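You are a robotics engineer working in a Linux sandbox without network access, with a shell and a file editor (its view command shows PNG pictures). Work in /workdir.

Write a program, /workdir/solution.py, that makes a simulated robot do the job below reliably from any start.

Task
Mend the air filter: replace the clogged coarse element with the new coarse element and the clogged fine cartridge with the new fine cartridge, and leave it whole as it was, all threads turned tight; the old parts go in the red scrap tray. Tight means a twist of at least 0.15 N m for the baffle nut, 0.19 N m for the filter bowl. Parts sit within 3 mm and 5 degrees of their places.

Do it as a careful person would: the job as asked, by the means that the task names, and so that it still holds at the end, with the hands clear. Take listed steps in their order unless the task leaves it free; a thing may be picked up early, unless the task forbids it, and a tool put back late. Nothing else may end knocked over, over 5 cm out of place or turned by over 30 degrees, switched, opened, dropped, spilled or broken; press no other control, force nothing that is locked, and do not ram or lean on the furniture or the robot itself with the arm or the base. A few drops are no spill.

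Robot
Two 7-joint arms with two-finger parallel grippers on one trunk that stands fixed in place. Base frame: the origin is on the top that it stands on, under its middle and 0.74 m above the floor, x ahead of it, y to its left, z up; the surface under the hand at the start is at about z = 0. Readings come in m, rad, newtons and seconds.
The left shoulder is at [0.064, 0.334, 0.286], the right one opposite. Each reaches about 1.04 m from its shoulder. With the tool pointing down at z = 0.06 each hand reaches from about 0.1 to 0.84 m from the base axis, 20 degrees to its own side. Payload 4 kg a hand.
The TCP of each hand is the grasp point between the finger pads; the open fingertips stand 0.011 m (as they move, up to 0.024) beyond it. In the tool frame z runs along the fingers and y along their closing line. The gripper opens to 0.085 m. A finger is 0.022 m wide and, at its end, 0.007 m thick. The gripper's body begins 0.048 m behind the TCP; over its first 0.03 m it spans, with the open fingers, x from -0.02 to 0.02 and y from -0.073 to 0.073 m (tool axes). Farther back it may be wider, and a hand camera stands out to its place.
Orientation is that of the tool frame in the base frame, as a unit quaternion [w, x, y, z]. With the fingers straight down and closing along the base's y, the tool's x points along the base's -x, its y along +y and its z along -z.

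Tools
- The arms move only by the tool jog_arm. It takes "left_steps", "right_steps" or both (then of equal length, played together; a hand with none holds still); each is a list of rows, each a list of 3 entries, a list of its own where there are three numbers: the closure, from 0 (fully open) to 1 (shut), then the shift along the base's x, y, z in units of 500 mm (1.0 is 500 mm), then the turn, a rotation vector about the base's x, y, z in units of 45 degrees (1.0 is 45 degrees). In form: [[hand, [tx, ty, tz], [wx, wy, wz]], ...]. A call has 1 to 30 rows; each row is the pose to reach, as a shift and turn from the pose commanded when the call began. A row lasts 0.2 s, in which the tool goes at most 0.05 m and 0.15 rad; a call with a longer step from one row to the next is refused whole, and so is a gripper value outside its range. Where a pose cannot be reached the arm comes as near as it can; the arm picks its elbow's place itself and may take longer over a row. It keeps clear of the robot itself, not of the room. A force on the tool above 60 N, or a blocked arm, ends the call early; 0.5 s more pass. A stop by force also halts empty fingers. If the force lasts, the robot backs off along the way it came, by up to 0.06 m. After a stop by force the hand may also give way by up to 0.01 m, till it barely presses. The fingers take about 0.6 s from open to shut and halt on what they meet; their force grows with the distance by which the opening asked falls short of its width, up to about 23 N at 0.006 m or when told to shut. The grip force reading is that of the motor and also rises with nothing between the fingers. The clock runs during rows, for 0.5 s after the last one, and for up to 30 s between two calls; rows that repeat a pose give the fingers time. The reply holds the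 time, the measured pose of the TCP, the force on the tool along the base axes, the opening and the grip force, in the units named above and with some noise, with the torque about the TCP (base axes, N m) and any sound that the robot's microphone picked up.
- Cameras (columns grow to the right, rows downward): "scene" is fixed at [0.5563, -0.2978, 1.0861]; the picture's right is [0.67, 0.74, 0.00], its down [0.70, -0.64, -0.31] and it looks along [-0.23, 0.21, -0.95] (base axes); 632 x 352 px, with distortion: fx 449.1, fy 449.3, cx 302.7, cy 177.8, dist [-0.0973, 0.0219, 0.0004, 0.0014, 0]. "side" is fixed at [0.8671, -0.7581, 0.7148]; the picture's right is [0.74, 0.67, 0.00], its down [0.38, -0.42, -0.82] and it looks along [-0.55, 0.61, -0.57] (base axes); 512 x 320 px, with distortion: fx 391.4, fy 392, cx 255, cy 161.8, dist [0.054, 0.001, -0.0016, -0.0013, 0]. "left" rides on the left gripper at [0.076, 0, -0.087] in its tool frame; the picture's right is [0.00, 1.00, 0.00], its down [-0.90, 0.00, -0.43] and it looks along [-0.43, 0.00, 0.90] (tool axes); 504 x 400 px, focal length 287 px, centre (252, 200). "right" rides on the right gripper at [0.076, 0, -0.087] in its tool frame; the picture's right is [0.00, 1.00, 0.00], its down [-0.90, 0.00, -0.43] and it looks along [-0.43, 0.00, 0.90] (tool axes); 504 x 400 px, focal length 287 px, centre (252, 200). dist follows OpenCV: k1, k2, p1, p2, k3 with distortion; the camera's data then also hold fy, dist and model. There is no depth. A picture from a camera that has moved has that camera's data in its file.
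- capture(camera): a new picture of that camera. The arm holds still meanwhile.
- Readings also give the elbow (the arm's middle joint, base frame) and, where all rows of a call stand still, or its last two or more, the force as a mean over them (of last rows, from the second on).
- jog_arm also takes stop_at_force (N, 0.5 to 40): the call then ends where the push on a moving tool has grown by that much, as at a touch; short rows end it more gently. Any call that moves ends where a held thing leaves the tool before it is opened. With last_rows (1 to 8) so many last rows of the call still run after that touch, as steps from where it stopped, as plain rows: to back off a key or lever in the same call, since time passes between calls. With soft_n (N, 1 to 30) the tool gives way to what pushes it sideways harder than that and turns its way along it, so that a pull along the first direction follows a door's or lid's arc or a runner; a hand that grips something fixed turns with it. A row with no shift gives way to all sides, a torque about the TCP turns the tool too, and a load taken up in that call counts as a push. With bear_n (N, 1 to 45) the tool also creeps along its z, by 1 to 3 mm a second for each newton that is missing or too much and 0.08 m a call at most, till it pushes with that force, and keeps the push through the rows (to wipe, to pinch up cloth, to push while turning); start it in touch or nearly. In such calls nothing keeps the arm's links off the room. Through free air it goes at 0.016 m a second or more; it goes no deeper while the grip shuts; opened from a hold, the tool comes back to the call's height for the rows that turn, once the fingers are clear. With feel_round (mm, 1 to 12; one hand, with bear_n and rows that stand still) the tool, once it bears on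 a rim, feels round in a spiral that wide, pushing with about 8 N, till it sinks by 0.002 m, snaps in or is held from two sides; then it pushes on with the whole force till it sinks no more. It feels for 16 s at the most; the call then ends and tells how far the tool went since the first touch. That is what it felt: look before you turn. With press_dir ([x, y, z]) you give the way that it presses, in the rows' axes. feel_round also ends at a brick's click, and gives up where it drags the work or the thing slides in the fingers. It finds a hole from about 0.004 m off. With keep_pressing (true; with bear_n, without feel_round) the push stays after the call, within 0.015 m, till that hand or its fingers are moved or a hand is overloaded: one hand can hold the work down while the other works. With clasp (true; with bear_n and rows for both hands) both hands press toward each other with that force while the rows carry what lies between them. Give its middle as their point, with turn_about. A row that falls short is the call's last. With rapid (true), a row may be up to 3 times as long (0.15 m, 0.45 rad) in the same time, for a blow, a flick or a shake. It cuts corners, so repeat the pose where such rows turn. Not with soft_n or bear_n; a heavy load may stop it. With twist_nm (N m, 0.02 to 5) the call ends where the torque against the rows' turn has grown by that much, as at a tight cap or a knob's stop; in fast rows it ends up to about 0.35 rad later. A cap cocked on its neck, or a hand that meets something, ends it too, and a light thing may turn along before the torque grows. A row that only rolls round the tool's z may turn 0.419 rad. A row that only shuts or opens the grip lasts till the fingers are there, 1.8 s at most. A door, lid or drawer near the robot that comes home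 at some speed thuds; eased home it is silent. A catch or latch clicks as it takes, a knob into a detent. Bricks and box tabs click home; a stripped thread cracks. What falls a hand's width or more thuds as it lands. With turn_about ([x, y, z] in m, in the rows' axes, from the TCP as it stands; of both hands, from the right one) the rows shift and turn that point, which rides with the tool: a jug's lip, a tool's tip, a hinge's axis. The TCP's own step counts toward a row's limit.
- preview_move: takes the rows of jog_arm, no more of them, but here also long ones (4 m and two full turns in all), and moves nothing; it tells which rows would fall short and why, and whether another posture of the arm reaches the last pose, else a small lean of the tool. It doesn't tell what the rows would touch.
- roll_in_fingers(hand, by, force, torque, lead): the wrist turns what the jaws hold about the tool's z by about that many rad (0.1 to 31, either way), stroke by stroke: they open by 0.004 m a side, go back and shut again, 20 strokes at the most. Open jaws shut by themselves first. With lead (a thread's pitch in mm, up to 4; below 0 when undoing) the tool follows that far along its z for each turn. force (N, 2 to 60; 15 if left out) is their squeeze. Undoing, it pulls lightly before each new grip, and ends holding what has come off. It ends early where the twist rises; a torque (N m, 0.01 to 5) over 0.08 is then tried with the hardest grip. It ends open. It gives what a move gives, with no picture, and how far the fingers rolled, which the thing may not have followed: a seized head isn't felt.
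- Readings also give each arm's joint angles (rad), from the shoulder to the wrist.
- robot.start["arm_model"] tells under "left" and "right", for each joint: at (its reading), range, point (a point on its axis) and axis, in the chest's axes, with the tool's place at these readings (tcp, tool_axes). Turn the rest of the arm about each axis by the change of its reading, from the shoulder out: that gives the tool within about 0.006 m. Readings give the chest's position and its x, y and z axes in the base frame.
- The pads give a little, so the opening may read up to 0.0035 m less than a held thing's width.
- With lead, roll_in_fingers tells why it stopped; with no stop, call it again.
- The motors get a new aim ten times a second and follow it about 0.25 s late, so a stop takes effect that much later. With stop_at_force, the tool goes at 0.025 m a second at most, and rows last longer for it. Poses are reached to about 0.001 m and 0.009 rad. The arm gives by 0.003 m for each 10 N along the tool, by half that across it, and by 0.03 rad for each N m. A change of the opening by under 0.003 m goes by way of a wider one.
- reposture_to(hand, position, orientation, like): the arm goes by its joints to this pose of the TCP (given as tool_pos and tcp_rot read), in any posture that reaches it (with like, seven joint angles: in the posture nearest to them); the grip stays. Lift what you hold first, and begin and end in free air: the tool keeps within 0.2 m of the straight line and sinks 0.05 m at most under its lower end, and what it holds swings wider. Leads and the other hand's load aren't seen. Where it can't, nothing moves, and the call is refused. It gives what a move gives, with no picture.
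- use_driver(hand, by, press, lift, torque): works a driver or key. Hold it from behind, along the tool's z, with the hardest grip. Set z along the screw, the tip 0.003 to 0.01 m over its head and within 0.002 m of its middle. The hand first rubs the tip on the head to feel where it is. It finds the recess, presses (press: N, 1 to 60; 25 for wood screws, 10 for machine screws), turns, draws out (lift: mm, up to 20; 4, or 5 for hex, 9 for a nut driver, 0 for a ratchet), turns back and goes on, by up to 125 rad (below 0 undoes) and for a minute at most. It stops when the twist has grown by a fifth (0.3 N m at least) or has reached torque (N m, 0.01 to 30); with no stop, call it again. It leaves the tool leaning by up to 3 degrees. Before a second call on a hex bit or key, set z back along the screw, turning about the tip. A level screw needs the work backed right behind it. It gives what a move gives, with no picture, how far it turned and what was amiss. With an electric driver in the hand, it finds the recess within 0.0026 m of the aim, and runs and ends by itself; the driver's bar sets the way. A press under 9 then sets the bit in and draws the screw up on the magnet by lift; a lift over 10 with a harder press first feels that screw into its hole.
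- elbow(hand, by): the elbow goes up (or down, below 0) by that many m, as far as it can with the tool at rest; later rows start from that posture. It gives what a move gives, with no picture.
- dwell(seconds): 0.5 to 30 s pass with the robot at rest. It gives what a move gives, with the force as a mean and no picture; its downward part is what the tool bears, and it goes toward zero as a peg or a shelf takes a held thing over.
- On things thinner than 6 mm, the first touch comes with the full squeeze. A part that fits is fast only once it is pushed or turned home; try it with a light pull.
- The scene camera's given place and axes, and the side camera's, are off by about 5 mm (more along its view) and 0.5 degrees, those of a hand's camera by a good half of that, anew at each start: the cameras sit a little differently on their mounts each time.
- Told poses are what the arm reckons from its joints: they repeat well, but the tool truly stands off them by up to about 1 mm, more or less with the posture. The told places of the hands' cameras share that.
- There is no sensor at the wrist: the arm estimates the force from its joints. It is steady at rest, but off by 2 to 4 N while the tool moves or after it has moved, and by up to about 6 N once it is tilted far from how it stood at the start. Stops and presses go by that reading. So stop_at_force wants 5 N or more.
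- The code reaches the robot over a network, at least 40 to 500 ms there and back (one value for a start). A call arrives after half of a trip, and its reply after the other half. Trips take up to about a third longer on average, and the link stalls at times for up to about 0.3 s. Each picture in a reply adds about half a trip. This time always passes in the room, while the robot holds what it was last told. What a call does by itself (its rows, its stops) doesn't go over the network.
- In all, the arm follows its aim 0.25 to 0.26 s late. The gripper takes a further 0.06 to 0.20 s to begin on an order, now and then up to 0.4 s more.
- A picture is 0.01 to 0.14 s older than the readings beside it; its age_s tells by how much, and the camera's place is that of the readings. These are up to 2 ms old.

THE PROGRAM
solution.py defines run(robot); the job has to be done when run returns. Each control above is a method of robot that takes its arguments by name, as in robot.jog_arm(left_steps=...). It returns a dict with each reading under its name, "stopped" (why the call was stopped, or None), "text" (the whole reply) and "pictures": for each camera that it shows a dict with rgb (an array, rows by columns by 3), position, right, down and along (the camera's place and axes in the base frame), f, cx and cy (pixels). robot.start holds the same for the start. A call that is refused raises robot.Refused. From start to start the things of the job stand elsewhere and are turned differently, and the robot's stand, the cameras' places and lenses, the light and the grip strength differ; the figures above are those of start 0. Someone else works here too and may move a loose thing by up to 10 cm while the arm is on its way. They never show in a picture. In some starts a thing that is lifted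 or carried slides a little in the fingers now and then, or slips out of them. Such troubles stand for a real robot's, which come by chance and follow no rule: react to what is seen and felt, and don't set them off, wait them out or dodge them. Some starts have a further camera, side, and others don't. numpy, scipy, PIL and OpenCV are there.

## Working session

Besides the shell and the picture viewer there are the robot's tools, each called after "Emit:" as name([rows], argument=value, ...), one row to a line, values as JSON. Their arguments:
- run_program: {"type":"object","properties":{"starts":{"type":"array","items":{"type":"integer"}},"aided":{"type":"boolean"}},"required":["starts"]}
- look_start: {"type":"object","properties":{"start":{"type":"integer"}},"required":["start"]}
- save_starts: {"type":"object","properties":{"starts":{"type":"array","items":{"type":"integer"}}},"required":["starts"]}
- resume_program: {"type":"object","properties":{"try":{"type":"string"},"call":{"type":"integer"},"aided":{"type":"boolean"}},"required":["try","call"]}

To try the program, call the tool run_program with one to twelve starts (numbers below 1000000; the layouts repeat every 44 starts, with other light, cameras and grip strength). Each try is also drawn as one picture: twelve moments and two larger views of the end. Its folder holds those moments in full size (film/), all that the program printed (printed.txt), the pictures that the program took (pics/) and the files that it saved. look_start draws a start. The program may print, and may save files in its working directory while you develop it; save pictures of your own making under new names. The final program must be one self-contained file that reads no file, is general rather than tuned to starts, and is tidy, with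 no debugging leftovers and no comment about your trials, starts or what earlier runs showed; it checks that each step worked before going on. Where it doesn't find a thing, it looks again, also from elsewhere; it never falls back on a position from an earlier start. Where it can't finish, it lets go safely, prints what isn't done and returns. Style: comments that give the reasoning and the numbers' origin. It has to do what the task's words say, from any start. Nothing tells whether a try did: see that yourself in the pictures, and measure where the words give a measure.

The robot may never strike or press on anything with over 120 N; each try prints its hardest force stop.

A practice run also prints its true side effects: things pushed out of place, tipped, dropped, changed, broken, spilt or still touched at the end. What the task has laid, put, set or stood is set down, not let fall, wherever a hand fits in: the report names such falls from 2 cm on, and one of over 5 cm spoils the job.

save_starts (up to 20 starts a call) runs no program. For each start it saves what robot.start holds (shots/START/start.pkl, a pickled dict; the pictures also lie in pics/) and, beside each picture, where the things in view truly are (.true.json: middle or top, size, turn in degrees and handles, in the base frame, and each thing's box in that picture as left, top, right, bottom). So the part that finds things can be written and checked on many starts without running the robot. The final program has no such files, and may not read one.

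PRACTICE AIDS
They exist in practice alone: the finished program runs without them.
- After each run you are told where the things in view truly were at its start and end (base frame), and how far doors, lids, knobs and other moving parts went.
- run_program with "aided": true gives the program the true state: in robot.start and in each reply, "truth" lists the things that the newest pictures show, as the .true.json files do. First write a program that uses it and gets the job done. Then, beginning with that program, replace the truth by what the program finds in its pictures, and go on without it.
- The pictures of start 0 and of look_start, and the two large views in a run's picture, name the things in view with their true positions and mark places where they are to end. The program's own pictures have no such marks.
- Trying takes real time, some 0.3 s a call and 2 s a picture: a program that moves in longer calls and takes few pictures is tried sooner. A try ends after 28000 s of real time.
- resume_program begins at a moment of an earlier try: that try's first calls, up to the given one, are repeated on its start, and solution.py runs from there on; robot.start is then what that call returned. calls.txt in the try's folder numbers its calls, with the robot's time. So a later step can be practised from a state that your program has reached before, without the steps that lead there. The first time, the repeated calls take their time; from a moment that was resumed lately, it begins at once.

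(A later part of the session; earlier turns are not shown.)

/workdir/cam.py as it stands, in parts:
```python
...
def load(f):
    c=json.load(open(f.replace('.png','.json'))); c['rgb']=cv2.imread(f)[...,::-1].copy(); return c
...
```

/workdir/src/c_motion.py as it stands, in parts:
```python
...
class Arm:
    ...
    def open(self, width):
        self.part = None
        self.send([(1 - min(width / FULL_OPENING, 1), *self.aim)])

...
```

```bash
cd /workdir; cat src/d_room.py
```

```text
# ---------------------------------------------------------------------------------------- room

class Room:
    """What is known of the workplace."""

    def __init__(self):
        self.plate = self.tray = self.leaflet = None    # poses (x, y, yaw)
        self.bins = []
        self.extent = np.zeros((2, 2))      # the bench's corners in the plate's frame
        self.cells = grid(np.arange(-0.7, 1.1, 0.02), np.arange(-1.0, 1.0, 0.02), [0])
        self.bare = np.zeros(len(self.cells), bool)     # cells that were seen to be plain bench
        self.coarse, self.fine = Station(-1, (0.003, 0.106)), Station(1, (0.006, 0.083))
        self.coarse_bowl = Part("coarse filter's bowl", BOWL, ("dark",), self.coarse, "filter")
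        self.fine_bowl = Part("fine filter's bowl", BOWL, ("dark",), self.fine, "filter")
        self.nut = Part("baffle nut", NUT, ("blue",), self.coarse, "filter")
        self.old_element = Part("clogged element", ELEMENT, ("brown",), self.coarse, "filter")
        self.new_element = Part("new element", ELEMENT, ("white",), self.coarse, "lost")
        self.old_cartridge = Part("clogged cartridge", CARTRIDGE, ("brown", "dark"), self.fine,
                                  "filter")
        self.new_cartridge = Part("new cartridge", CARTRIDGE, ("green", "dark"), self.fine, "lost")
        self.parts = [self.coarse_bowl, self.fine_bowl, self.nut, self.old_element,
                      self.new_element, self.old_cartridge, self.new_cartridge]

    def set_plate(self, pose):
        self.plate = pose
        for station in (self.coarse, self.fine):
            self.set_station(station, placed(pose, [station.side * STATION_OFFSET, 0, 0])[0, 0])

    def set_station(self, station, centre):
        station.centre = at_height(centre, 0)
        for part in self.parts:
            if part.station is station and part.place == "filter":
                part.foot = at_height(centre, part.kind.seat)

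    def local(self, pose, points):
        return (points - at_height(pose, 0)) @ spin(pose[2])

    def within(self, pose, half, points):
        return (np.abs(self.local(pose, points)[..., :2]) < half[:2]).all(axis=-1)

    def on_bench(self, points):
        flat = self.local(self.plate, points)[..., :2]
        return ((flat > self.extent[0] - 0.02) & (flat < self.extent[1] + 0.02)).all(axis=-1)

    def in_tray(self, point):
        return self.tray is not None and self.within(self.tray, TRAY, point)

    def floor(self, point):
        """The height of what would carry a part that had come to rest at this point."""
        if self.within(self.plate, (0.088, 0.034), point):
            return HOUSING_TOP
        return PLATE[2] * self.within(self.plate, PLATE, point) + TRAY_FLOOR * self.in_tray(point)

    def leaflet_corners(self):
        back = grid((-LEAFLET[0], LEAFLET[0]), [0.193], [0])
        return placed(self.leaflet, np.vstack([leaflet_face((-1.04, 1.04), (-0.02, 1.03)), back]))[0]

    def note_bench(self, view):
        """Widens the known extent of the bench, and notes where it is bare."""
        points = self.local(self.plate, bench_points(view))[:, :2]
        if len(points) > 200:
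            low, high = np.percentile(points, (0.1, 99.9), axis=0)
            self.extent = np.array([np.minimum(self.extent[0], low), np.maximum(self.extent[1], high)])
        self.bare |= view.read(view.colours["bench"] * view.open, self.cells) > 0.8

    def solids(self, skip=()):
        """All that the arms must keep clear of, but for the parts and stations in skip."""
        solids = [rod(one, other, radius + 0.005) for one, other, radius in MAST]
        if self.plate is None:      # nothing is known yet, so all that is low counts as taken
            return solids + [box(np.zeros(3), (2, 2, 0.28), np.eye(3), 0)]

        def add(pose, middle, half, pad, tip=0.0):
            solids.append(box(placed(pose, middle)[0, 0], half, spin(pose[2]) @ rotation([tip, 0, 0]),
                              pad))

        # The bench stands in a corner: walls run behind the leaflet and beyond the fine filter's end.
        add(self.plate, (self.extent[1, 0] + 0.5, 0, 0), (0.5, 3, 3), 0)
        add(self.plate, (0, self.extent[1, 1] + 0.51, 0), (3, 0.5, 3), 0)
        add(self.plate, (0, 0, 0), PLATE, 0.002)
        add(self.plate, (0, 0, 0), (0.088, 0.035, HOUSING_TOP), 0.003)      # housings
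        add(self.plate, (0, 0, 0), (0.085, 0.05, 0.03), 0.002)              # their clamps
        add(self.plate, (0, 0, 0.035), (0.11, 0.009, 0.009), 0.003)         # their ports
        if self.leaflet is not None:
            add(self.leaflet, LEAFLET * (0, 0.5, 0.5), (LEAFLET[0], 0.002, 0.153), 0.012, -np.pi / 6)
            add(self.leaflet, (0, 0.172, 0.13), (LEAFLET[0], 0.02, 0.133), 0.012)
            add(self.leaflet, (0, 0.12, 0), (LEAFLET[0], 0.06, 0.09), 0.012)
        if self.tray is not None:
            for side in (-1, 1):
                add(self.tray, (side * (TRAY[0] - 0.003), 0, 0), (0.003, TRAY[1], TRAY[2]), 0.004)
                add(self.tray, (0, side * (TRAY[1] - 0.003), 0), (TRAY[0], 0.003, TRAY[2]), 0.004)
        solids += [drum(at_height(middle, 0), UP, 0.14, 0.125, 0.02) for middle in self.bins]
        for station in (self.coarse, self.fine):
            if station not in skip:
                solids.append(drum(station.centre, UP, 0.022, 0.071, 0.002))        # the neck
                solids.append(drum(station.centre, UP, *station.pin, 0.002))
        solids += [drum(part.foot, part.axis, part.kind.radius, part.kind.height, 0.003)
                   for part in self.parts
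                   if part.place in ("filter", "bench", "tray") and part not in skip
                   and not (part.place == "filter" and part.station in skip)]
        return solids


# ------------------------------------------------------------------------------------ planning

@dataclass
class Reach:
    """A pose to work at, which the hand enters and leaves straight up and down."""
    arm: Arm
    pos: np.ndarray
    rot: np.ndarray
    lift: float             # how far above it the hand arrives
    opening: float          # of the fingers, when they are not holding
    postures: np.ndarray    # above it, and at it
    cost: float
    turn: float = 0.0       # how far the hand may roll there

    @property
    def above(self):
        return self.pos + self.lift * UP


class Planner:
    """Chooses poses that an arm can reach with room to spare."""

    def __init__(self, room, arms):
        self.room, self.arms = room, arms

    def other(self, arm):
        return self.arms[arm is self.arms[0]]

    def solids(self, arm, skip=()):
        """Of the other arm only the column counts here; the rest of it can make way."""
        return self.room.solids(skip) + [rod(one, other, radius + 0.01)
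                                         for one, other, radius in column(self.other(arm).chain)]

    def rate(self, arm, pos, rot, lift, on_hand, skip):
        """Postures above and at each pose, and a cost that grows as room gets short."""
        pos, chain = np.broadcast_to(pos, (len(rot), 3)), arm.chain
        low = chain.inverse(pos, rot)
        high, cost = low.copy(), np.full(len(low), np.inf)
        good = chain.usable(low)
        if good.any():
            high[good] = chain.inverse(pos[good] + lift * UP, rot[good], low[good])
            good &= chain.usable(high)
        if good.any():
            way = np.linspace(low[good], high[good], 4).reshape(-1, 7)
            room, height = (value.reshape(4, -1).min(axis=0)
                            for value in arm.clearance(way, on_hand, self.solids(arm, skip)))
            cost[good] = np.where((room > 0) & (height > -0.001),
                                  3 * ramp(room, 0.025, 0) ** 2 + 0.05 * high[good, 6] ** 2
                                  + 0.1 * np.abs(high[good, 6] - arm.joints[6]), np.inf)
        return np.stack([high, low], axis=1), cost

    def sweep(self, arm, pos, lift, opening, skip, turns, load=()):
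        """An upright reach at which the hand can roll by one of the turns, the larger the better."""
        count = 32
        rot = hand_rotation(np.arange(count) * TURN / count)
        postures, cost = self.rate(arm, pos, rot, lift, np.vstack([hand_balls(opening), *load]), skip)
        options = []
        for turn in turns:
            steps = round(turn / TURN * count)
            worst = np.max([np.roll(cost, -step) for step in range(min(steps, 0), max(steps, 0) + 1)],
                           axis=0) + 0.3 * cost + abs(turns[0]) - abs(turn)
            k = np.argmin(worst)
            options.append(Reach(arm, pos, rot[k], lift, opening, postures[k], worst[k],
                                 steps * TURN / count))
        best = min(options, key=lambda reach: reach.cost)
        return best if np.isfinite(best.cost) else None

    def at_filter(self, part, arm, sense):
        """The reach for taking a part off the filter (sense 1) or putting it on (sense -1)."""
        kind, station = part.kind, part.station
        lift = min(0.09, max(kind.height, station.pin[1] - kind.seat) + 0.018)
        turns = sense * np.array([2.75, 2.35, 1.95, 1.55, 1.0] if kind.pitch else [0.0])
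        return self.sweep(arm, at_height(station.centre, kind.seat + kind.grip), lift,
                          kind.width + 0.018, (station,), turns)

    def from_above(self, part, arm, foot):
        """The reach for taking a standing part with two grips that cross."""
        kind = part.kind
        options = [self.sweep(arm, foot + kind.grip * UP, max(0.07, kind.height - 0.005),
                              kind.width + spare, (part,), (1.57, -1.57, 1.0, -1.0))
                   for spare in (0.024, 0.014)]
        options = [reach for reach in options if reach]
        return min(options, key=lambda reach: reach.cost - 80 * reach.opening, default=None)

    def grasps(self, part, arm):
        """For each lean of the hand, the best reach at which to take a part as it stands or lies."""
        kind, lift = part.kind, max(0.07, part.kind.height - 0.005)
        level = self.room.floor(part.middle)
        if abs(part.axis[2]) > 0.5:
            yaws, point = np.arange(24) * TURN / 24, at_height(part.foot, level + kind.grip - 0.017)
        else:
            yaws = np.arctan2(part.axis[1], part.axis[0]) + np.array([0, np.pi])
            point = part.foot + part.axis * min(max(0.021, kind.height / 2), 0.04, kind.height)
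        body = [drum(part.foot, part.axis, kind.radius, kind.height, 0)]
        reaches = []
        for lean in (0, 0.3, -0.3, 0.6, -0.6, 0.8, -0.8):
            # The point goes 6 mm inside of the pads' ends, whose corners stay 3 mm above the floor.
            lowest = level + 0.003 + 0.006 * np.cos(lean) + 0.012 * abs(np.sin(lean))
            rot = hand_rotation(yaws, lean)
            pos = at_height(point, max(point[2], lowest)) - 0.017 * rot[:, :, 2]
            options = []
            for spare in (0.022, 0.012):
                balls = hand_balls(kind.width + spare)
                postures, cost = self.rate(arm, pos, rot, lift, balls, (part,))
                palm = balls[12:, :3] @ rot.transpose(0, 2, 1) + pos[:, None]
                cost[gaps(body, palm, balls[12:, 3]).min(axis=1) < 0.002] = np.inf
                k = np.argmin(cost)
                options.append(Reach(arm, pos[k], rot[k], lift, kind.width + spare, postures[k],
                                     cost[k] + 2 * abs(lean) + 80 * (0.022 - spare)))
            reaches.append(min(options, key=lambda reach: reach.cost))
        return [reach for reach in reaches if np.isfinite(reach.cost)]

    def placing(self, arm, part, hold, points, costs, tipped=0.0, lift=0.065):
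        """The best reach that sets a held part down on one of the points, tipped from upright."""
        kind, (foot, axis) = part.kind, hold
        lean = (np.arctan2(axis[0], -axis[2]) + tipped + np.pi) % TURN - np.pi
        if abs(lean) > 1.1 or not len(points):
            return None
        which, yaws = grid(range(len(points)), np.arange(16) * TURN / 16).T
        which, rot = which.astype(int), hand_rotation(yaws, lean)
        middle = kind.height / 2 * abs(np.cos(tipped)) + kind.radius * abs(np.sin(tipped))
        pos = points[which] + middle * UP - rot @ (foot + axis * kind.height / 2)
        opening = kind.width + 0.016
        balls = np.vstack([hand_balls(opening), part_balls(kind, foot, axis)])
        postures, cost = self.rate(arm, pos, rot, lift, balls, (part,))
        cost += costs[which]
        k = np.argmin(cost)
        reach = Reach(arm, pos[k], rot[k], lift, opening, postures[k], cost[k])
        return reach if np.isfinite(reach.cost) else None

    def in_tray(self, arm, part, hold):
        """The reach that stands a held part in the tray; a little aslant, if the arm needs that."""
        offsets = grid(np.linspace(-0.057, 0.057, 7), np.linspace(-0.036, 0.036, 5), [TRAY_FLOOR])
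        points = placed(self.room.tray, offsets)[0]
        costs = 3 * np.linalg.norm(points - part.station.centre, axis=1)
        for tipped in (0, 0.16, -0.16):
            reach = self.placing(arm, part, hold, points, costs, tipped, 0.055)
            if reach:
                return reach
        return None

    def spots(self, part, arms):
        """Free places on the bench that these arms reach, the roomiest near its filter first."""
        room = self.room
        shape = len(np.unique(room.cells[:, 0])), -1
        # Gaps left by small things close up; a hand's width is kept from the bench's edge.
        bare = cv2.morphologyEx(room.bare.reshape(shape).astype(np.uint8), cv2.MORPH_CLOSE,
                                np.ones((3, 3), np.uint8))
        cells = room.cells[cv2.erode(bare, np.ones((5, 5), np.uint8)).ravel() > 0]
        edge = room.local(room.plate, cells)[:, :2]
        edge = np.minimum(edge - room.extent[0], room.extent[1] - edge).min(axis=1)
        solids = self.solids(arms[0], (part,)) + [rod(*item) for item in column(arms[0].chain)]
        space = np.min([gaps(solids, cells + height * UP, 0) for height in (0.01, 0.06, 0.13)], axis=0)
        cost = (3 * np.linalg.norm(cells - part.station.centre, axis=1)
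                + 3 * ramp(space, 0.11, 0.04) ** 2 + ramp(edge, 0.13, 0.05))
        cost[(space < 0.045) | (edge < 0.05)] = np.inf
        for arm in arms:
            out = np.linalg.norm((cells - arm.chain.points[0])[:, :2], axis=1)
            cost += ramp(out, 0.3, 0.24) + ramp(out, 0.6, 0.7) + np.where(
                (out < 0.245) | (out > 0.7), np.inf, 0)
        chosen = []
        for k in np.argsort(cost)[:np.isfinite(cost).sum()]:
            if all(np.linalg.norm(cells[k] - cells[j]) > 0.035 for j in chosen):
                chosen.append(k)
            if len(chosen) == 12:
                break
        return cells[chosen], cost[chosen]

    def handy_spots(self, part, giver, taker):
        """Free places from which the taker can pick the part up from above."""
        points, costs = self.spots(part, [giver, taker])
        for k, point in enumerate(points):
            reach = self.from_above(part, taker, point)
            costs[k] += reach.cost if reach else np.inf
            if np.isfinite(costs[:k + 1]).sum() == 4:
                costs[k + 1:] = np.inf
                break
        return points[np.isfinite(costs)], costs[np.isfinite(costs)]

    def shifting(self, part, taker):
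        """A grasp and a placing, by either arm, that leave a part handier for the taker.

        If it cannot be stood up at once, it is laid in the open first.
        """
        grasps = sorted((reach for arm in self.arms for reach in self.grasps(part, arm)),
                        key=lambda reach: reach.cost + 1.5 * (reach.arm is not taker))
        spots = {arm: self.handy_spots(part, arm, taker) for arm in {reach.arm for reach in grasps}}
        for tips in ((0.0,), (np.pi / 2, -np.pi / 2)):
            for reach, tipped in itertools.product(grasps, tips):
                hold = (part.foot - reach.pos) @ reach.rot, part.axis @ reach.rot
                onward = self.placing(reach.arm, part, hold, *spots[reach.arm], tipped)
                if onward:
                    return reach, onward
        raise Setback(f"no hand can get at the {part.name}")

    def work_zone(self, arm):
        """The space that an arm is likely to need, as solids."""
        room = self.room
        points = [room.coarse.centre, room.fine.centre]
        points += [part.foot for part in room.parts if part.place == "bench"]
        points += [] if room.tray is None else [room.tray]
        shoulder = arm.chain.points[1]
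        return [solid for point in points for solid in (
            rod(at_height(point, 0), at_height(point, 0.45), 0.09),
            rod(at_height(point, 0.45), at_height((shoulder + at_height(point, 0)) / 2, 0.65), 0.06))]

    def rests(self, arm, needed):
        """Postures for an idle arm, the one least in the other's way first, with their costs."""
        chain, now = arm.chain, arm.joints
        bearing, out, height = grid(np.arange(24) * TURN / 24, (0.2, 0.3, 0.42), (0.34, 0.44)).T
        pos = at_height(chain.points[0], 0) + out[:, None] * spin(bearing)[:, :, 0] + np.outer(height, UP)
        joints = chain.inverse(pos, hand_rotation(bearing))
        joints = np.vstack([joints * [1, 1, 1, 1, 1, 1, 0] + [0, 0, 0, 0, 0, 0, roll]
                            for roll in (-1.6, 0, 1.6)])
        joints = np.vstack([now, joints[chain.usable(joints)]])
        centres, radii = arm_balls(chain, joints, arm.on_hand())
        room = arm.clearance(joints, arm.on_hand(), self.solids(arm) + self.other(arm).solids())[0]
        cost = (30 * ramp(gaps(needed, centres, radii).min(axis=1), 0.06, -0.06)
                + (ramp(gaps(self.work_zone(self.other(arm)), centres, radii), 0.1, -0.1) ** 2).sum(axis=1)
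                + 2 * ramp(room, 0.06, 0.02) + 0.15 * np.linalg.norm(joints - now, axis=1))
        cost[1:] += np.where(room[1:] > 0.02, 0.5, np.inf)
        order = np.argsort(cost)
        return [joints[k] for k in order[:list(order).index(0)]]

    def viewpoints(self, interest):
        """Reaches from which a hand camera sees cells of interest, best first, with those cells."""
        cells, options = self.room.cells[interest > 0], []
        bearing, out, yaw = grid(np.arange(16) * TURN / 16, (0.27, 0.4, 0.55), np.arange(6) * TURN / 6).T
        rot = hand_rotation(bearing + yaw)
        for arm in self.arms:
            pos = at_height(arm.chain.points[0], 0.3) + out[:, None] * spin(bearing)[:, :, 0]
            postures, cost = self.rate(arm, pos, rot, 0.0, arm.on_hand(), ())
            for k in np.flatnonzero(cost < 1):
                # The camera's field, less the part that the fingers cover.
                local = (cells - pos[k]) @ rot[k] - (0.076, 0, -0.087)
                along = local @ (-0.43, 0, 0.9)
                down = local @ (-0.9, 0, -0.43) / along
                shown = (along > 0) & (np.abs(local[:, 1] / along) < 0.8) & (np.abs(down + 0.25) < 0.4)
                effort = 1 + 0.1 * np.linalg.norm(postures[k, 0] - arm.joints)
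                options.append((Reach(arm, pos[k], rot[k], 0.0, arm.opening, postures[k],
                                      -interest[interest > 0][shown].sum() / effort),
                                np.flatnonzero(interest > 0)[shown]))
        return sorted(options, key=lambda option: option[0].cost)
```

```bash
cd /workdir; cat src/e_job.py
```

```text
# ----------------------------------------------------------------------------------------- job

class Job:
    def __init__(self, robot):
        self.robot = robot
        readings = dict(robot.start)
        self.arms = [Arm(robot, side, readings) for side in ("left", "right")]
        self.room = Room()
        self.planner = Planner(self.room, self.arms)
        self.fixed = [name for name in ("scene", "side") if name in robot.start["pictures"]]
        self.offsets = {}       # corrections to the told places of the fixed cameras

    # ---- seeing

    def view(self, camera, picture):
        view = View(picture)
        view.position += self.offsets.get(camera, 0)
        balls = [np.column_stack([np.linspace(one, other, 30), np.full(30, radius)])
                 for one, other, radius in MAST + [r for arm in self.arms for r in column(arm.chain)]]
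        for arm in self.arms:
            on_hand = arm.on_hand()
            centres, radii = arm_balls(arm.chain, arm.joints, on_hand)
            centres[0, :len(on_hand)] = on_hand[:, :3] @ arm.rot.T + arm.pos
            own = np.column_stack([centres[0], radii])
            # A hand's camera sees its own fingers and load, but not what it is mounted on.
            balls.append(own[:len(on_hand)][on_hand[:, 2] > -0.08] if camera == arm.side else own)
        balls = np.vstack(balls)
        view.hide_robot(balls[:, :3], balls[:, 3])
        return view

    def look(self, camera):
        return self.view(camera, self.robot.capture(camera=camera)["pictures"][camera])

    def survey(self):
        """Finds the filter, and then the room around it."""
        room = self.room
        pictures = self.robot.start["pictures"]
        for attempt in range(5):
            views = {name: self.view(name, picture) for name, picture in pictures.items()}
            plate = find_plate(views.values())
            if plate is not None:
                room.set_plate(plate)
                return self.map_room(views)
            # The arms hide it. Drawn in high up they show more, and turned they look another way.
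            for arm in self.arms:
                shoulder = at_height(arm.chain.points[1], 0.42)
                self.move_high(arm, shoulder + (0.2 + 0.05 * attempt, 0, 0), attempt * TURN / 5)
            pictures = {name: self.robot.capture(camera=name)["pictures"][name] for name in pictures}
        raise Setback("the filter is nowhere to be seen")

    def move_high(self, arm, pos, yaw):
        rot = hand_rotation(yaw + np.array([0, np.pi]))
        postures, cost = self.planner.rate(arm, pos, rot, 0.0, arm.on_hand(), ())
        k = np.argmin(cost)
        if np.isfinite(cost[k]):
            self.go(arm, postures[k, 0], pos, rot[k])

    def map_room(self, views):
        """Lines the fixed cameras up with the plate, and finds all else that these views show."""
        room = self.room
        for name in self.fixed:
            fit = fit_plate(views[name], room.plate)
            if fit is not None:
                shift = at_height(room.plate - fit, 0)
                views[name].position += shift
                self.offsets[name] = self.offsets.get(name, 0) + shift
        leaflet = find_leaflet(views.values(), room.plate)
        room.leaflet = room.leaflet if leaflet is None else leaflet
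        for view in views.values():
            self.hide_leaflet(view)
            room.note_bench(view)
        yellow = views["scene"].blobs("orange", 0.06, 0.004, 0.1, 3)
        yellow = yellow[room.on_bench(yellow) & ~room.within(room.plate, PLATE + 0.08, yellow)]
        room.bins = list(yellow) or room.bins
        self.spot_tray(views.values())
        for part in (room.new_element, room.new_cartridge):
            self.spot_part(part, views.values())

    def hide_leaflet(self, view):
        """Its drawings of the parts must not be taken for the parts."""
        if self.room.leaflet is not None:
            view.hide_hull(self.room.leaflet_corners())

    def spot_tray(self, views):
        tray = find_tray(views)
        if tray is not None:
            room = self.room
            for part in room.parts:
                if part.place == "tray":        # what is in it goes along with it
                    part.foot = part.foot + at_height(tray - room.tray, 0)
            room.tray = tray
        return tray is not None

    def spot_part(self, part, views, near=None, needed=0.62):
        """Looks for a loose part in these views, all over the bench or only near a point."""
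        room, best = self.room, (needed, None, None)
        for view in views:
            shown = view.open.copy()
            self.hide_leaflet(view)
            for other in room.parts:
                if other is not part and other.place in ("filter", "bench", "tray"):
                    balls = part_balls(other.kind, other.foot, other.axis)
                    if set(other.colours) & set(part.colours):
                        view.hide_hull(balls[:, :3] + 0.4 * (balls[:, :3] - other.middle))
            seeds = [seed for level in (0.0, HOUSING_TOP) for seed in part_seeds(view, part, level)
                     if abs(room.floor(seed) - level) < 0.01 and room.on_bench(seed)]
            if near is not None:
                seeds = [near] + [seed for seed in seeds if np.linalg.norm(seed - near) < 0.14]
            seeds = [at_height(seed, room.floor(seed)) for seed in seeds
                     if all(np.linalg.norm((seed - miss)[:2]) > 0.03 for miss in part.misses)]
            best = max(best, find_part(view, part, seeds), key=lambda result: result[0])
            view.open = shown
        if best[1] is not None:
            part.foot, part.axis = best[1:]
            part.place = "tray" if room.in_tray(part.middle) else "bench"
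        return best[1] is not None

    def tour(self, around):
        """Yields ever new views: of the fixed cameras, then of a hand over what is still unseen."""
        room = self.room
        interest = room.on_bench(room.cells) / (
            1 + (np.linalg.norm((room.cells - around)[:, :2], axis=1) / 0.2) ** 2)
        views = []
        for _ in range(9):
            views += [self.look(name) for name in self.fixed]
            yield views
            for view in views:
                interest *= 1 - 0.8 * view.read(view.colours["bench"] * view.open, room.cells)
            for reach, shown in self.planner.viewpoints(interest)[:5]:
                try:
                    self.travel(reach)
                except Setback:
                    continue
                interest[shown] *= 0.3
                views = [self.look(reach.arm.side)]
                break

    def seek(self, part):
        around = self.room.coarse.centre if part.foot is None else part.foot
        if not any(self.spot_part(part, views) for views in self.tour(around)):
            part.misses.clear()
            raise Setback(f"the {part.name} is nowhere to be seen")

    def seek_tray(self):
        room = self.room
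        around = room.fine.centre if room.tray is None else at_height(room.tray, 0)
        if not any(self.spot_tray(views) for views in self.tour(around)):
            raise Setback("the scrap tray is nowhere to be seen")

    # ---- moving

    def go(self, arm, goal, pos, rot):
        """Takes an arm to a posture by a free way. Tells whether there was one."""
        solids = self.planner.solids(arm) + self.planner.other(arm).solids()
        on_hand = arm.on_hand()
        path = route(arm.chain, arm.joints, goal, on_hand,
                     lambda joints: np.minimum(*arm.clearance(joints, on_hand, solids)),
                     arm.part is not None)
        if path:
            arm.drive(path, pos, rot)
        return bool(path)

    def make_way(self, arm, postures):
        """Has the other arm stand clear of this one's way through the postures."""
        other = self.planner.other(arm)
        way = np.vstack([np.linspace(one, two, 4) for one, two in zip(postures, postures[1:])])
        tcp, _, points, _ = arm.chain.forward(way)
        needed = [solid for k in range(len(way)) for solid in (
            rod(points[k, 1], points[k, 3], 0.06), rod(points[k, 3], points[k, 5], 0.055),
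            rod(points[k, 5], tcp[k], 0.1))]
        for goal in self.planner.rests(other, needed)[:4]:
            if self.go(other, goal, *(item[0] for item in other.chain.forward(goal)[:2])):
                return

    def travel(self, reach):
        """Brings the hand to above a reach."""
        arm = reach.arm
        if np.linalg.norm(arm.pos - reach.above) > 0.03:
            self.make_way(arm, [arm.joints, *reach.postures])
        if not self.go(arm, reach.postures[0], reach.above, reach.rot):
            raise Setback(f"the {arm.side} arm has no free way to {reach.above.round(2)}")

    def approach(self, reach):
        """Brings the empty hand to above a reach, with the fingers set for it."""
        if abs(reach.arm.opening - reach.opening) > 0.003:
            reach.arm.open(reach.opening)
        self.travel(reach)

    def descend(self, reach):
        arm = reach.arm
        arm.glide(reach.above, reach.rot, 0.001)
        if arm.probe(reach.pos[2], 10) and arm.probe(reach.pos[2], 10):
            raise Setback(f"something is under the {arm.side} hand at {arm.pos.round(3)}")
        arm.glide(reach.pos, reach.rot, 0.0006)

    def lower(self, arm, height):
        """Lowers the load till it touches, and tells how far above the expected height that is.

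        An early stop may be the force reading's own error, so it is tried once more, harder.
        """
        for force in (6, 9):
            touched = arm.probe(height - 0.012, force)
            if arm.pos[2] < height + 0.002:
                break
        return arm.pos[2] - height if touched else -np.inf

    def let_go(self, reach):
        reach.arm.open(reach.opening)
        reach.arm.glide(at_height(reach.arm.pos, reach.above[2]))

    # ---- loose parts

    def set_down(self, reach):
        arm, part = reach.arm, reach.arm.part
        self.travel(reach)
        arm.glide(reach.pos + 0.014 * UP, reach.rot)
        if abs(self.lower(arm, reach.pos[2])) > 0.011:
            self.room.bare &= np.linalg.norm((self.room.cells - arm.foot)[:, :2], axis=1) > 0.03
            raise Setback(f"the {part.name} did not touch down where it should")
        axis = arm.rot @ arm.hold[1]
        middle = arm.foot + axis * part.kind.height / 2
        stands = abs(axis[2]) > 0.5
        part.axis = np.sign(axis[2]) * UP if stands else unit(at_height(axis, 0))
        height = self.room.floor(middle) + (part.kind.height / 2 if stands else part.kind.radius)
        part.foot = at_height(middle, height) - part.axis * part.kind.height / 2
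        part.place = "tray" if self.room.in_tray(middle) else "bench"
        self.let_go(reach)

    def put_aside(self, arm):
        part = arm.part
        spots = self.planner.handy_spots(part, arm, part.station.arm)
        for tipped in (0.0, np.pi / 2, -np.pi / 2):
            reach = self.planner.placing(arm, part, arm.hold, *spots, tipped)
            if reach:
                return self.set_down(reach)
        raise Setback(f"there is no free place for the {part.name}")

    def grasp(self, part, reach):
        """Takes a part and lifts it.

        A grip centres a standing part only along the closing line, so if the hand can roll there, a
        second grip follows across the first; after it the part's axis is the tool's.
        """
        arm, foot = reach.arm, part.foot
        self.descend(reach)
        arm.shut(part)
        if reach.turn:
            turns = [reach.turn] if abs(reach.turn) > 1.4 else [reach.turn, -reach.turn, reach.turn]
            for turn in turns:
                arm.send(arm.regripping(part.kind, turn))
            arm.shut(part)
            foot = at_height(arm.pos, foot[2])
        arm.carry(part, foot - ((foot - arm.pos) @ arm.rot[:, 1]) * arm.rot[:, 1])
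        arm.glide(at_height(arm.pos, reach.above[2]))

    def fetch(self, part, arm):
        """Gets a loose part into an arm's hand, upright and centred."""
        seen_by = None
        for _ in range(16):
            if part.place == "lost":
                self.seek(part)
            reach, onward = part.upright and self.planner.from_above(part, arm, part.foot), None
            if not reach or reach.cost > 4:
                reach, onward = self.planner.shifting(part, arm)
            # It may have been moved at any time, so the last look is from right above it.
            seen = seen_by is reach.arm and np.linalg.norm(reach.arm.pos - reach.above) < 0.03
            self.approach(reach)
            if seen:
                self.grasp(part, reach)
                if not onward:
                    return
                self.set_down(onward)
                seen_by = None
            elif self.spot_part(part, [self.look(reach.arm.side)], part.middle, 0.5):
                seen_by = reach.arm
            else:
                part.misses.append(part.middle)
                part.place, seen_by = "lost", None
        raise Setback(f"the {part.name} could not be picked up")

    # ---- the filter

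    def at_filter(self, part, sense):
        reach = self.planner.at_filter(part, part.station.arm, sense)
        if not reach:
            raise Setback(f"there is no room to work at the {part.name}")
        return reach

    def choose_arms(self):
        """Each filter gets the arm that has most room at it; one arm for both saves making way."""
        room, costs = self.room, {}
        for arm, bowl in itertools.product(self.arms, (room.coarse_bowl, room.fine_bowl)):
            reach = self.planner.at_filter(bowl, arm, 1)
            out = np.linalg.norm((bowl.foot - arm.chain.points[0])[:, :2])
            costs[arm, bowl.station] = (reach.cost if reach else 99) + 2 * ramp(out, 0.3, 0.22) + out
        room.coarse.arm, room.fine.arm = min(
            itertools.product(self.arms, repeat=2),
            key=lambda pair: (costs[pair[0], room.coarse] + costs[pair[1], room.fine]
                              + 5 * (pair[0] is not pair[1])))

    def prepare(self):
        """Sees everything that the job needs before the filter is opened."""
        room = self.room
        if room.plate is None:
            self.survey()
        for _ in range(3):
            self.choose_arms()
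            reach = self.at_filter(room.coarse_bowl, 1)
            self.approach(reach)
            views = {name: self.look(name) for name in self.fixed + [reach.arm.side]}
            plate = fit_plate(views[reach.arm.side], room.plate)
            if plate is None:
                room.plate = None
                raise Setback("the filter does not show from close by")
            swapped = nut_vote(views[reach.arm.side], plate) < -0.1
            if swapped:
                room.extent = -room.extent[::-1]
            room.set_plate(plate + [0, 0, np.pi * swapped])
            self.map_room(views)
            if not swapped:
                break
        if room.tray is None:
            self.seek_tray()
        for part in (room.new_element, room.new_cartridge):
            if part.place == "lost":
                self.seek(part)

    def feel_axis(self, part, reach):
        """Finds a filter's axis by touch: a grip on a fixed part draws the hand onto its middle."""
        arm, centre = reach.arm, reach.pos
        cross = min(reach.turn, np.pi / 2)
        for _ in range(4):
            lines, places = [], []
            for rot in (spin(cross) @ reach.rot, reach.rot):
                arm.glide(centre, rot, 0.0006)
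                arm.shut(part)
                lines.append(arm.rot[:2, 1])
                places.append(arm.rot[:2, 1] @ arm.pos[:2])
                arm.open(part.kind.width + 0.012)
                arm.aim = arm.pos, arm.rot
            before, centre = centre, at_height(np.linalg.solve(lines, places), centre[2])
            if np.linalg.norm(centre - before) < 0.0007:
                break
        arm.glide(centre, reach.rot, 0.0005)
        self.room.set_station(part.station, centre)
        reach.pos = centre

    def unscrew(self, part, reach):
        """Turns stroke by stroke till the part follows a light pull."""
        arm, kind = reach.arm, part.kind
        lead = kind.pitch * reach.turn / TURN
        pos = reach.pos + np.clip(part.rise, 0, kind.travel) * UP
        arm.glide(pos, reach.rot, 0.0005)
        arm.shut(part)
        rows = []
        for _ in range(int(1.5 * kind.travel / lead) + 2):
            part.rise += lead
            end = reach.pos + np.clip(part.rise, 0, kind.travel) * UP
            rows += arm.rolling(pos, reach.rot, reach.turn, end[2] - pos[2])
            rot = rows[-1][2]
            # Pulled 3 mm, the arm gives and the part feels 10 N if the thread still holds.
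            arm.send(rows + [(1.0, end + 0.003 * UP, rot)] * 2)
            arm.check_grip(part)
            if arm.pos[2] > end[2] + 0.0015:
                return
            pos, rows = end, [(1.0, end, rot)] + arm.regripping(kind, -reach.turn, (end, rot))
        raise Setback(f"the {part.name} does not come off its thread")

    def take_off(self, part):
        """Takes a part off the filter and lifts it clear."""
        reach, kind = self.at_filter(part, 1), part.kind
        arm = reach.arm
        self.approach(reach)
        self.descend(reach)
        if kind.pitch:
            self.feel_axis(part, reach)
            self.unscrew(part, reach)
        else:
            arm.shut(part)
        arm.carry(part, arm.pos - kind.grip * UP)
        if arm.probe(reach.above[2], 20) and arm.probe(reach.above[2], 20):
            part.place = "filter"
            raise Setback(f"the {part.name} is stuck")
        arm.arrive(reach.above)

    def insert(self, part, reach):
        """Lowers a held part onto its stud, spigot or neck, and feels round if it sits on the rim."""
        arm, kind = reach.arm, part.kind
        self.travel(reach)
        arm.glide(reach.above, reach.rot, 0.0004)
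        home = kind.seat + kind.travel + arm.pos[2] - arm.foot[2]
        high = self.lower(arm, home)
        if high > 0.002:
            arm.press(10, feel_round=5)
            high = arm.pos[2] - home
        # On a thread the pull will tell. Else a part may have slid some way down in the fingers.
        if abs(high) > (0.009 if kind.pitch else 0.005):
            raise Setback(f"the {part.name} does not go down onto its seat")

    def start_thread(self, part, reach):
        """Makes the first stroke, slowly and with a light push, and pulls to see if it took."""
        arm, kind = reach.arm, part.kind
        centre, (pos, rot) = part.station.centre, (arm.pos - 0.0015 * UP, arm.aim[1])
        lead = kind.pitch * reach.turn / TURN
        arm.send([(1.0, centre + spin(share * reach.turn) @ (pos - centre) + share * lead * UP,
                   spin(share * reach.turn) @ rot) for share in np.linspace(0, 1, 22)])
        before, rot = arm.pos, arm.aim[1]
        arm.send([(1.0, at_height(arm.aim[0], before[2] + 0.003), rot)] * 2)
        if arm.pos[2] > before[2] + 0.0015:
            raise Setback(f"the {part.name}'s thread did not take")
        arm.send([(1.0, at_height(arm.aim[0], before[2]), rot)])
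        part.rise = kind.travel + lead

    def tighten(self, part, reach, twist):
        """Tells whether the part stands this twist. The hand ends open."""
        arm = reach.arm
        arm.open(part.kind.width + 0.01)
        arm.glide(reach.pos + max(part.rise, 0) * UP, spin(reach.turn / 2) @ reach.rot, 0.0006)
        angle = min(0.7, abs(reach.turn) / 2)
        tight = arm.call("roll_in_fingers", "rose to the torque", hand=arm.side, by=angle, force=60,
                         torque=twist)
        arm.open(part.kind.width + 0.01)
        part.rise -= 0 if tight else part.kind.pitch * angle / TURN
        return tight

    def screw_home(self, part, reach):
        """Turns stroke by stroke till the twist rises, then tightens."""
        arm, kind = reach.arm, part.kind
        lead = kind.pitch * reach.turn / TURN
        arm.open(kind.width + 0.01)
        arm.glide(reach.pos + max(part.rise, 0) * UP, within=0.0005)
        while part.rise > -0.25 * kind.travel:
            pos = reach.pos + max(part.rise, 0) * UP
            arm.send(arm.regripping(kind, arm.roll_to(reach.rot), (pos, arm.aim[1])))
            arm.check_grip(part)
            stopped = arm.send(arm.rolling(pos, arm.aim[1], reach.turn, max(lead, -max(part.rise, 0))),
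                               "torque grew", twist_nm=0.25)
            part.rise -= kind.pitch * arm.roll_to(reach.rot) / TURN
            if (stopped or part.rise < 0) and self.tighten(part, reach, kind.twists[0]):
                break
        else:       # it must be home by now, so the fingers are too weak for the twist aimed at
            if not any(self.tighten(part, reach, twist) for twist in kind.twists[1:]):
                raise Setback(f"the {part.name} does not get tight")
        if part.rise > 0.35 * kind.travel:
            self.let_go(reach)
            self.take_off(part)
            raise Setback(f"the {part.name} jammed before it was home")

    # ---- the steps

    def remove(self, part):
        """Takes a part off and stands it on the bench."""
        if part.place == "filter":
            self.take_off(part)
            self.put_aside(part.station.arm)
        elif part.place == "lost":
            self.seek(part)

    def scrap(self, part):
        """Takes a clogged part off and stands it in the tray."""
        arm, planner = part.station.arm, self.planner
        upright = np.array([0, 0, part.kind.grip]), -UP
        if not planner.in_tray(arm, part, upright):
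            arm = planner.other(arm)
            self.remove(part)
        if part.place == "filter":
            self.take_off(part)
        else:
            self.fetch(part, arm)
        for _ in range(4):
            reach = planner.in_tray(arm, part, arm.hold)
            if not reach:
                break
            self.travel(reach)
            before = self.room.tray
            if not (self.spot_tray([self.look(arm.side)])
                    or self.spot_tray([self.look(name) for name in self.fixed])):
                self.room.tray = None
                break
            if np.linalg.norm((self.room.tray - before)[:2]) < 0.015:
                return self.set_down(planner.in_tray(arm, part, arm.hold) or reach)
        raise Setback(f"the {part.name} cannot be brought to the tray")

    def fit(self, part):
        """Puts a part on the filter, and turns it tight if it has a thread."""
        arm, kind = part.station.arm, part.kind
        if part.place == "filter":
            reach = self.at_filter(part, -1)
            self.approach(reach)
            self.descend(reach)
        else:
            self.fetch(part, arm)
            reach = self.at_filter(part, -1)
            self.insert(part, reach)
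            if kind.pitch:
                self.start_thread(part, reach)
            else:
                arm.press(15)
            part.place, part.axis = "filter", UP
            part.foot = at_height(part.station.centre, kind.seat)
        if kind.pitch:
            self.screw_home(part, reach)
        self.let_go(reach)

    def recover(self):
        """After a setback: hands up, loads on the bench, and nothing taken for granted."""
        for arm in self.arms:
            part = arm.part
            if part and arm.opening < part.kind.width / 2:
                part.place, part.foot, arm.part = "lost", arm.foot, None
                self.robot.dwell(seconds=2)     # it rolls for a while
            elif part and part.place == "filter":
                arm.part = None
            if not arm.part and arm.closure == 1:
                arm.open(max(arm.opening + 0.016, 0.05))
            if arm.pos[2] < 0.2:
                arm.probe(min(arm.pos[2] + 0.09, 0.21), 20)
            if arm.part:
                self.put_aside(arm)
        if self.room.plate is not None and self.room.tray is None:
            self.seek_tray()

    def attempt(self, step, *arguments):
        """Runs a step till it works, five times at the most."""
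        for count in range(5):
            try:
                if count:
                    self.recover()
                step(*arguments)
                return True
            except Setback as setback:
                print(f"Setback: {setback}")
        return False

    def run(self):
        room = self.room
        # Assembly follows the leaflet: element, nut, cartridge, bowls.
        steps = [("find the filter, the tray and the new parts", self.prepare),
                 ("take off the coarse filter's bowl", self.remove, room.coarse_bowl),
                 ("take off the baffle nut", self.remove, room.nut),
                 ("put the clogged element in the tray", self.scrap, room.old_element),
                 ("fit the new element", self.fit, room.new_element),
                 ("tighten the baffle nut", self.fit, room.nut),
                 ("take off the fine filter's bowl", self.remove, room.fine_bowl),
                 ("put the clogged cartridge in the tray", self.scrap, room.old_cartridge),
                 ("fit the new cartridge", self.fit, room.new_cartridge),
                 ("tighten the fine filter's bowl", self.fit, room.fine_bowl),
                 ("tighten the coarse filter's bowl", self.fit, room.coarse_bowl)]
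        while steps and self.attempt(*steps[0][1:]):
            steps.pop(0)
        self.attempt(self.recover)
        if steps:
            print("Not done: " + "; ".join(step[0] for step in steps) + ".")
        else:
            print("Both inserts are replaced, all threads are tight, the old parts are in the tray.")


def run(robot):
    Job(robot).run()
```

View /workdir/start0/pics/000_scene.png

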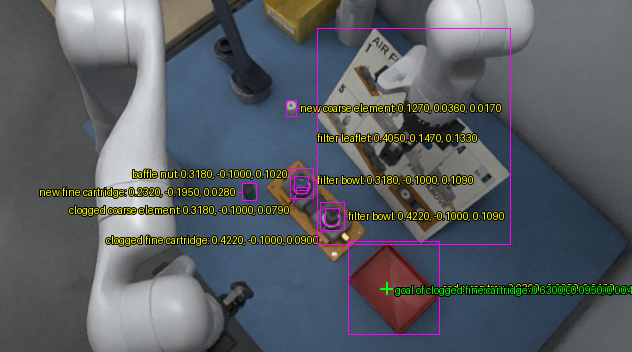

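```bash
cd /workdir; cat cam.py; cat lay.py; cat t_scene.py; ls shots/0 shots/0/pics; python -c "
import json;d=json.load(open('shots/0/pics/000_scene.true.json'));print(json.dumps(d)[:3000])"
```

```text
import numpy as np,cv2,json,pickle,glob
def project(c,P):
    P=np.asarray(P,float); d=P-np.asarray(c['position'])
    z=d@np.asarray(c['along']); x=d@np.asarray(c['right'])/z; y=d@np.asarray(c['down'])/z
    if 'dist' in c:
        k1,k2,p1,p2,k3=c['dist']; r2=x*x+y*y; g=1+k1*r2+k2*r2*r2+k3*r2**3
        x,y=x*g+2*p1*x*y+p2*(r2+2*x*x),y*g+p1*(r2+2*y*y)+2*p2*x*y
    return np.stack([c['f']*x+c['cx'],c.get('fy',c['f'])*y+c['cy']],-1)
def load(f):
    c=json.load(open(f.replace('.png','.json'))); c['rgb']=cv2.imread(f)[...,::-1].copy(); return c
def truth(i):
    th={}
    for f in glob.glob(f'shots/{i}/pics/*.true.json'):
        for t in json.load(open(f))['things']:
            if 'centre' in t: th[t['name']]=t
            elif 'top' in t and t['name'] not in th: th[t['name']]=dict(t,centre=t['top'])
    return th
def frame(i):
    t=truth(i)['clogged fine cartridge']; a=np.radians(t['yaw']); u=np.array([np.cos(a),np.sin(a),0]); v=np.array([-u[1],u[0],0])
    o=np.array(t['centre'])-0.052*u; o[2]=0
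    return o,u,v
def start(i): return pickle.load(open(f'shots/{i}/start.pkl','rb'))
import json,pickle,numpy as np,glob
for i in range(48):
    s=pickle.load(open(f'shots/{i}/start.pkl','rb'))
    th={}
    for f in glob.glob(f'shots/{i}/pics/*.true.json'):
        for t in json.load(open(f))['things']:
            if 'centre' in t: th[t['name']]=t
            elif 'top' in t and t['name'] not in th: th[t['name']]=dict(t,centre=t['top'])
    def g(n): 
        t=th.get(n); return '(%6.3f %6.3f)'%tuple(t['centre'][:2]) if t else '      --       '
    print('%2d'%i,len(s['pictures']),'C',g('clogged coarse element'),'F',g('clogged fine cartridge'),'nc',g('new coarse element'),'nf',g('new fine cartridge'),'tray',g('red scrap tray'),'leaf',g('filter leaflet'),th.get('filter leaflet',{}).get('yaw'), [k for k in th if k not in ('clogged coarse element','clogged fine cartridge','new coarse element','new fine cartridge','red scrap tray','filter leaflet','baffle nut','filter bowl')], th.get('new fine cartridge',{}).get('tilt'),th.get('new coarse element',{}).get('tilt'))
exec(open('src/a_head.py').read()); exec(open('src/b_vision.py').read())
import cam,time,sys
def mkview(s,name):
    v=View(s['pictures'][name]); C=[];Rr=[]
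    for side in ('left','right'):
        ch=Chain(s,side); c,r=arm_balls(ch,np.array(s[side+'_joint angles']),hand_balls(s[side+'_opening'])); c=c[0]
        if name==side: c,r=c[:26],r[:26]
        C.append(c);Rr.append(r)
        for a,b,rr in column(ch)+MAST:
            n=int(np.linalg.norm(np.subtract(a,b))/rr*1.5)+2; C.append(np.linspace(a,b,n)); Rr.append(np.full(n,rr))
    v.hide_robot(np.vstack(C),np.concatenate(Rr))
    return v
wrap=lambda a,m=2*np.pi:(a+m/2)%m-m/2
if __name__=='__main__':
  for i in range(48):
    s=cam.start(i); t0=time.time(); V={n:mkview(s,n) for n in s['pictures']}
    views=[V['scene']]+([V['side']] if len(sys.argv)>1 else [])
    o,u,v=cam.frame(i); ya=np.arctan2(u[1],u[0]); T=cam.truth(i)
    p=find_plate(views)
    if p is None: print(i,'NO PLATE'); continue
    vote=sum(nut_vote(w,p) for w in views)
    if vote<0: p[2]+=np.pi
    tr=find_tray(views); sc,lf=find_leaflet(views,p)
    out='%2d plate %3.0f %3.0f %4.1f vote %.2f'%(i,*(1000*(p[:2]-o[:2])),np.degrees(wrap(p[2]-ya)),abs(vote))
    out+=' tray '+('%3.0f %3.0f %4.1f'%(*(1000*(tr[:2]-T['red scrap tray']['centre'][:2])),np.degrees(wrap(tr[2]-ya,np.pi))) if tr is not None else '    NONE    ')
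    if 'filter leaflet' in T:
        t=T['filter leaflet']; a=np.radians(t['yaw']); e=(lf[:2]-t['centre'][:2])@spin(a)[:2,:2]+[0,.0965]
        out+=' leaf %.2f %3.0f %3.0f %4.1f'%(sc,*(1000*e),np.degrees(wrap(lf[2]-a)))
    else: out+=' leaf %.2f %s'%(sc,lf.round(2))
    B=np.vstack([bench_points(V[n]) for n in V if n!='side']); B=(B-at_height(p,0))@spin(p[2])
    out+=' bench u %.2f %.2f v %.2f %.2f'%(*np.percentile(B[:,0],[.05,99.95]),*np.percentile(B[:,1],[.05,99.95]))
    print(out,'%.1fs'%(time.time()-t0))
shots/0:
pics
start.pkl

shots/0/pics:
000_left.json
000_left.png
000_left.true.json
000_right.json
000_right.png
000_right.true.json
000_scene.json
000_scene.png
000_scene.true.json
000_side.json
000_side.png
000_side.true.json
{"time_s": 0.0, "things": [{"name": "new coarse element", "centre": [0.127, 0.036, 0.017], "size": [0.026, 0.026, 0.034], "yaw": 44.0, "tilt": 0, "foot_top_z": [0.0, 0.034], "box": [286, 100, 296, 116]}, {"name": "new fine cartridge", "centre": [0.232, -0.195, 0.028], "size": [0.028, 0.028, 0.055], "yaw": -66.0, "tilt": 0, "foot_top_z": [0.0, 0.055], "box": [242, 183, 256, 200]}, {"name": "baffle nut", "centre": [0.318, -0.1, 0.102], "size": [0.031, 0.031, 0.013], "yaw": 0.0, "tilt": 0, "foot_top_z": [0.096, 0.109], "box": [294, 176, 308, 190]}, {"name": "filter bowl", "centre": [0.318, -0.1, 0.109], "size": [0.052, 0.051, 0.094], "yaw": 0.0, "tilt": 0, "foot_top_z": [0.062, 0.156], "box": [290, 168, 313, 198]}, {"name": "filter bowl", "centre": [0.422, -0.1, 0.109], "size": [0.052, 0.051, 0.094], "yaw": 0.0, "tilt": 0, "foot_top_z": [0.062, 0.156], "box": [320, 202, 344, 230]}, {"name": "clogged coarse element", "centre": [0.318, -0.1, 0.079], "size": [0.026, 0.026, 0.034], "yaw": 0.0, "tilt": 0, "foot_top_z": [0.062, 0.096], "box": [296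, 187, 307, 193]}, {"name": "clogged fine cartridge", "centre": [0.422, -0.1, 0.09], "size": [0.028, 0.028, 0.055], "yaw": 0.0, "tilt": 0, "foot_top_z": [0.062, 0.117], "box": [325, 208, 339, 225]}, {"name": "red scrap tray", "top": [0.63, -0.095, 0.004], "size": [0.16, 0.12], "yaw": 0.0}, {"name": "filter leaflet", "centre": [0.405, 0.147, 0.133], "size": [0.42, 0.193, 0.265], "yaw": -6.0, "tilt": 0, "foot_top_z": [0.0, 0.265], "box": [317, 28, 510, 244]}, {"name": "red scrap tray", "centre": [0.63, -0.095, 0.018], "size": [0.17, 0.13, 0.035], "yaw": 0.0, "tilt": 0, "foot_top_z": [0.0, 0.035], "box": [348, 241, 439, 334]}]}
```

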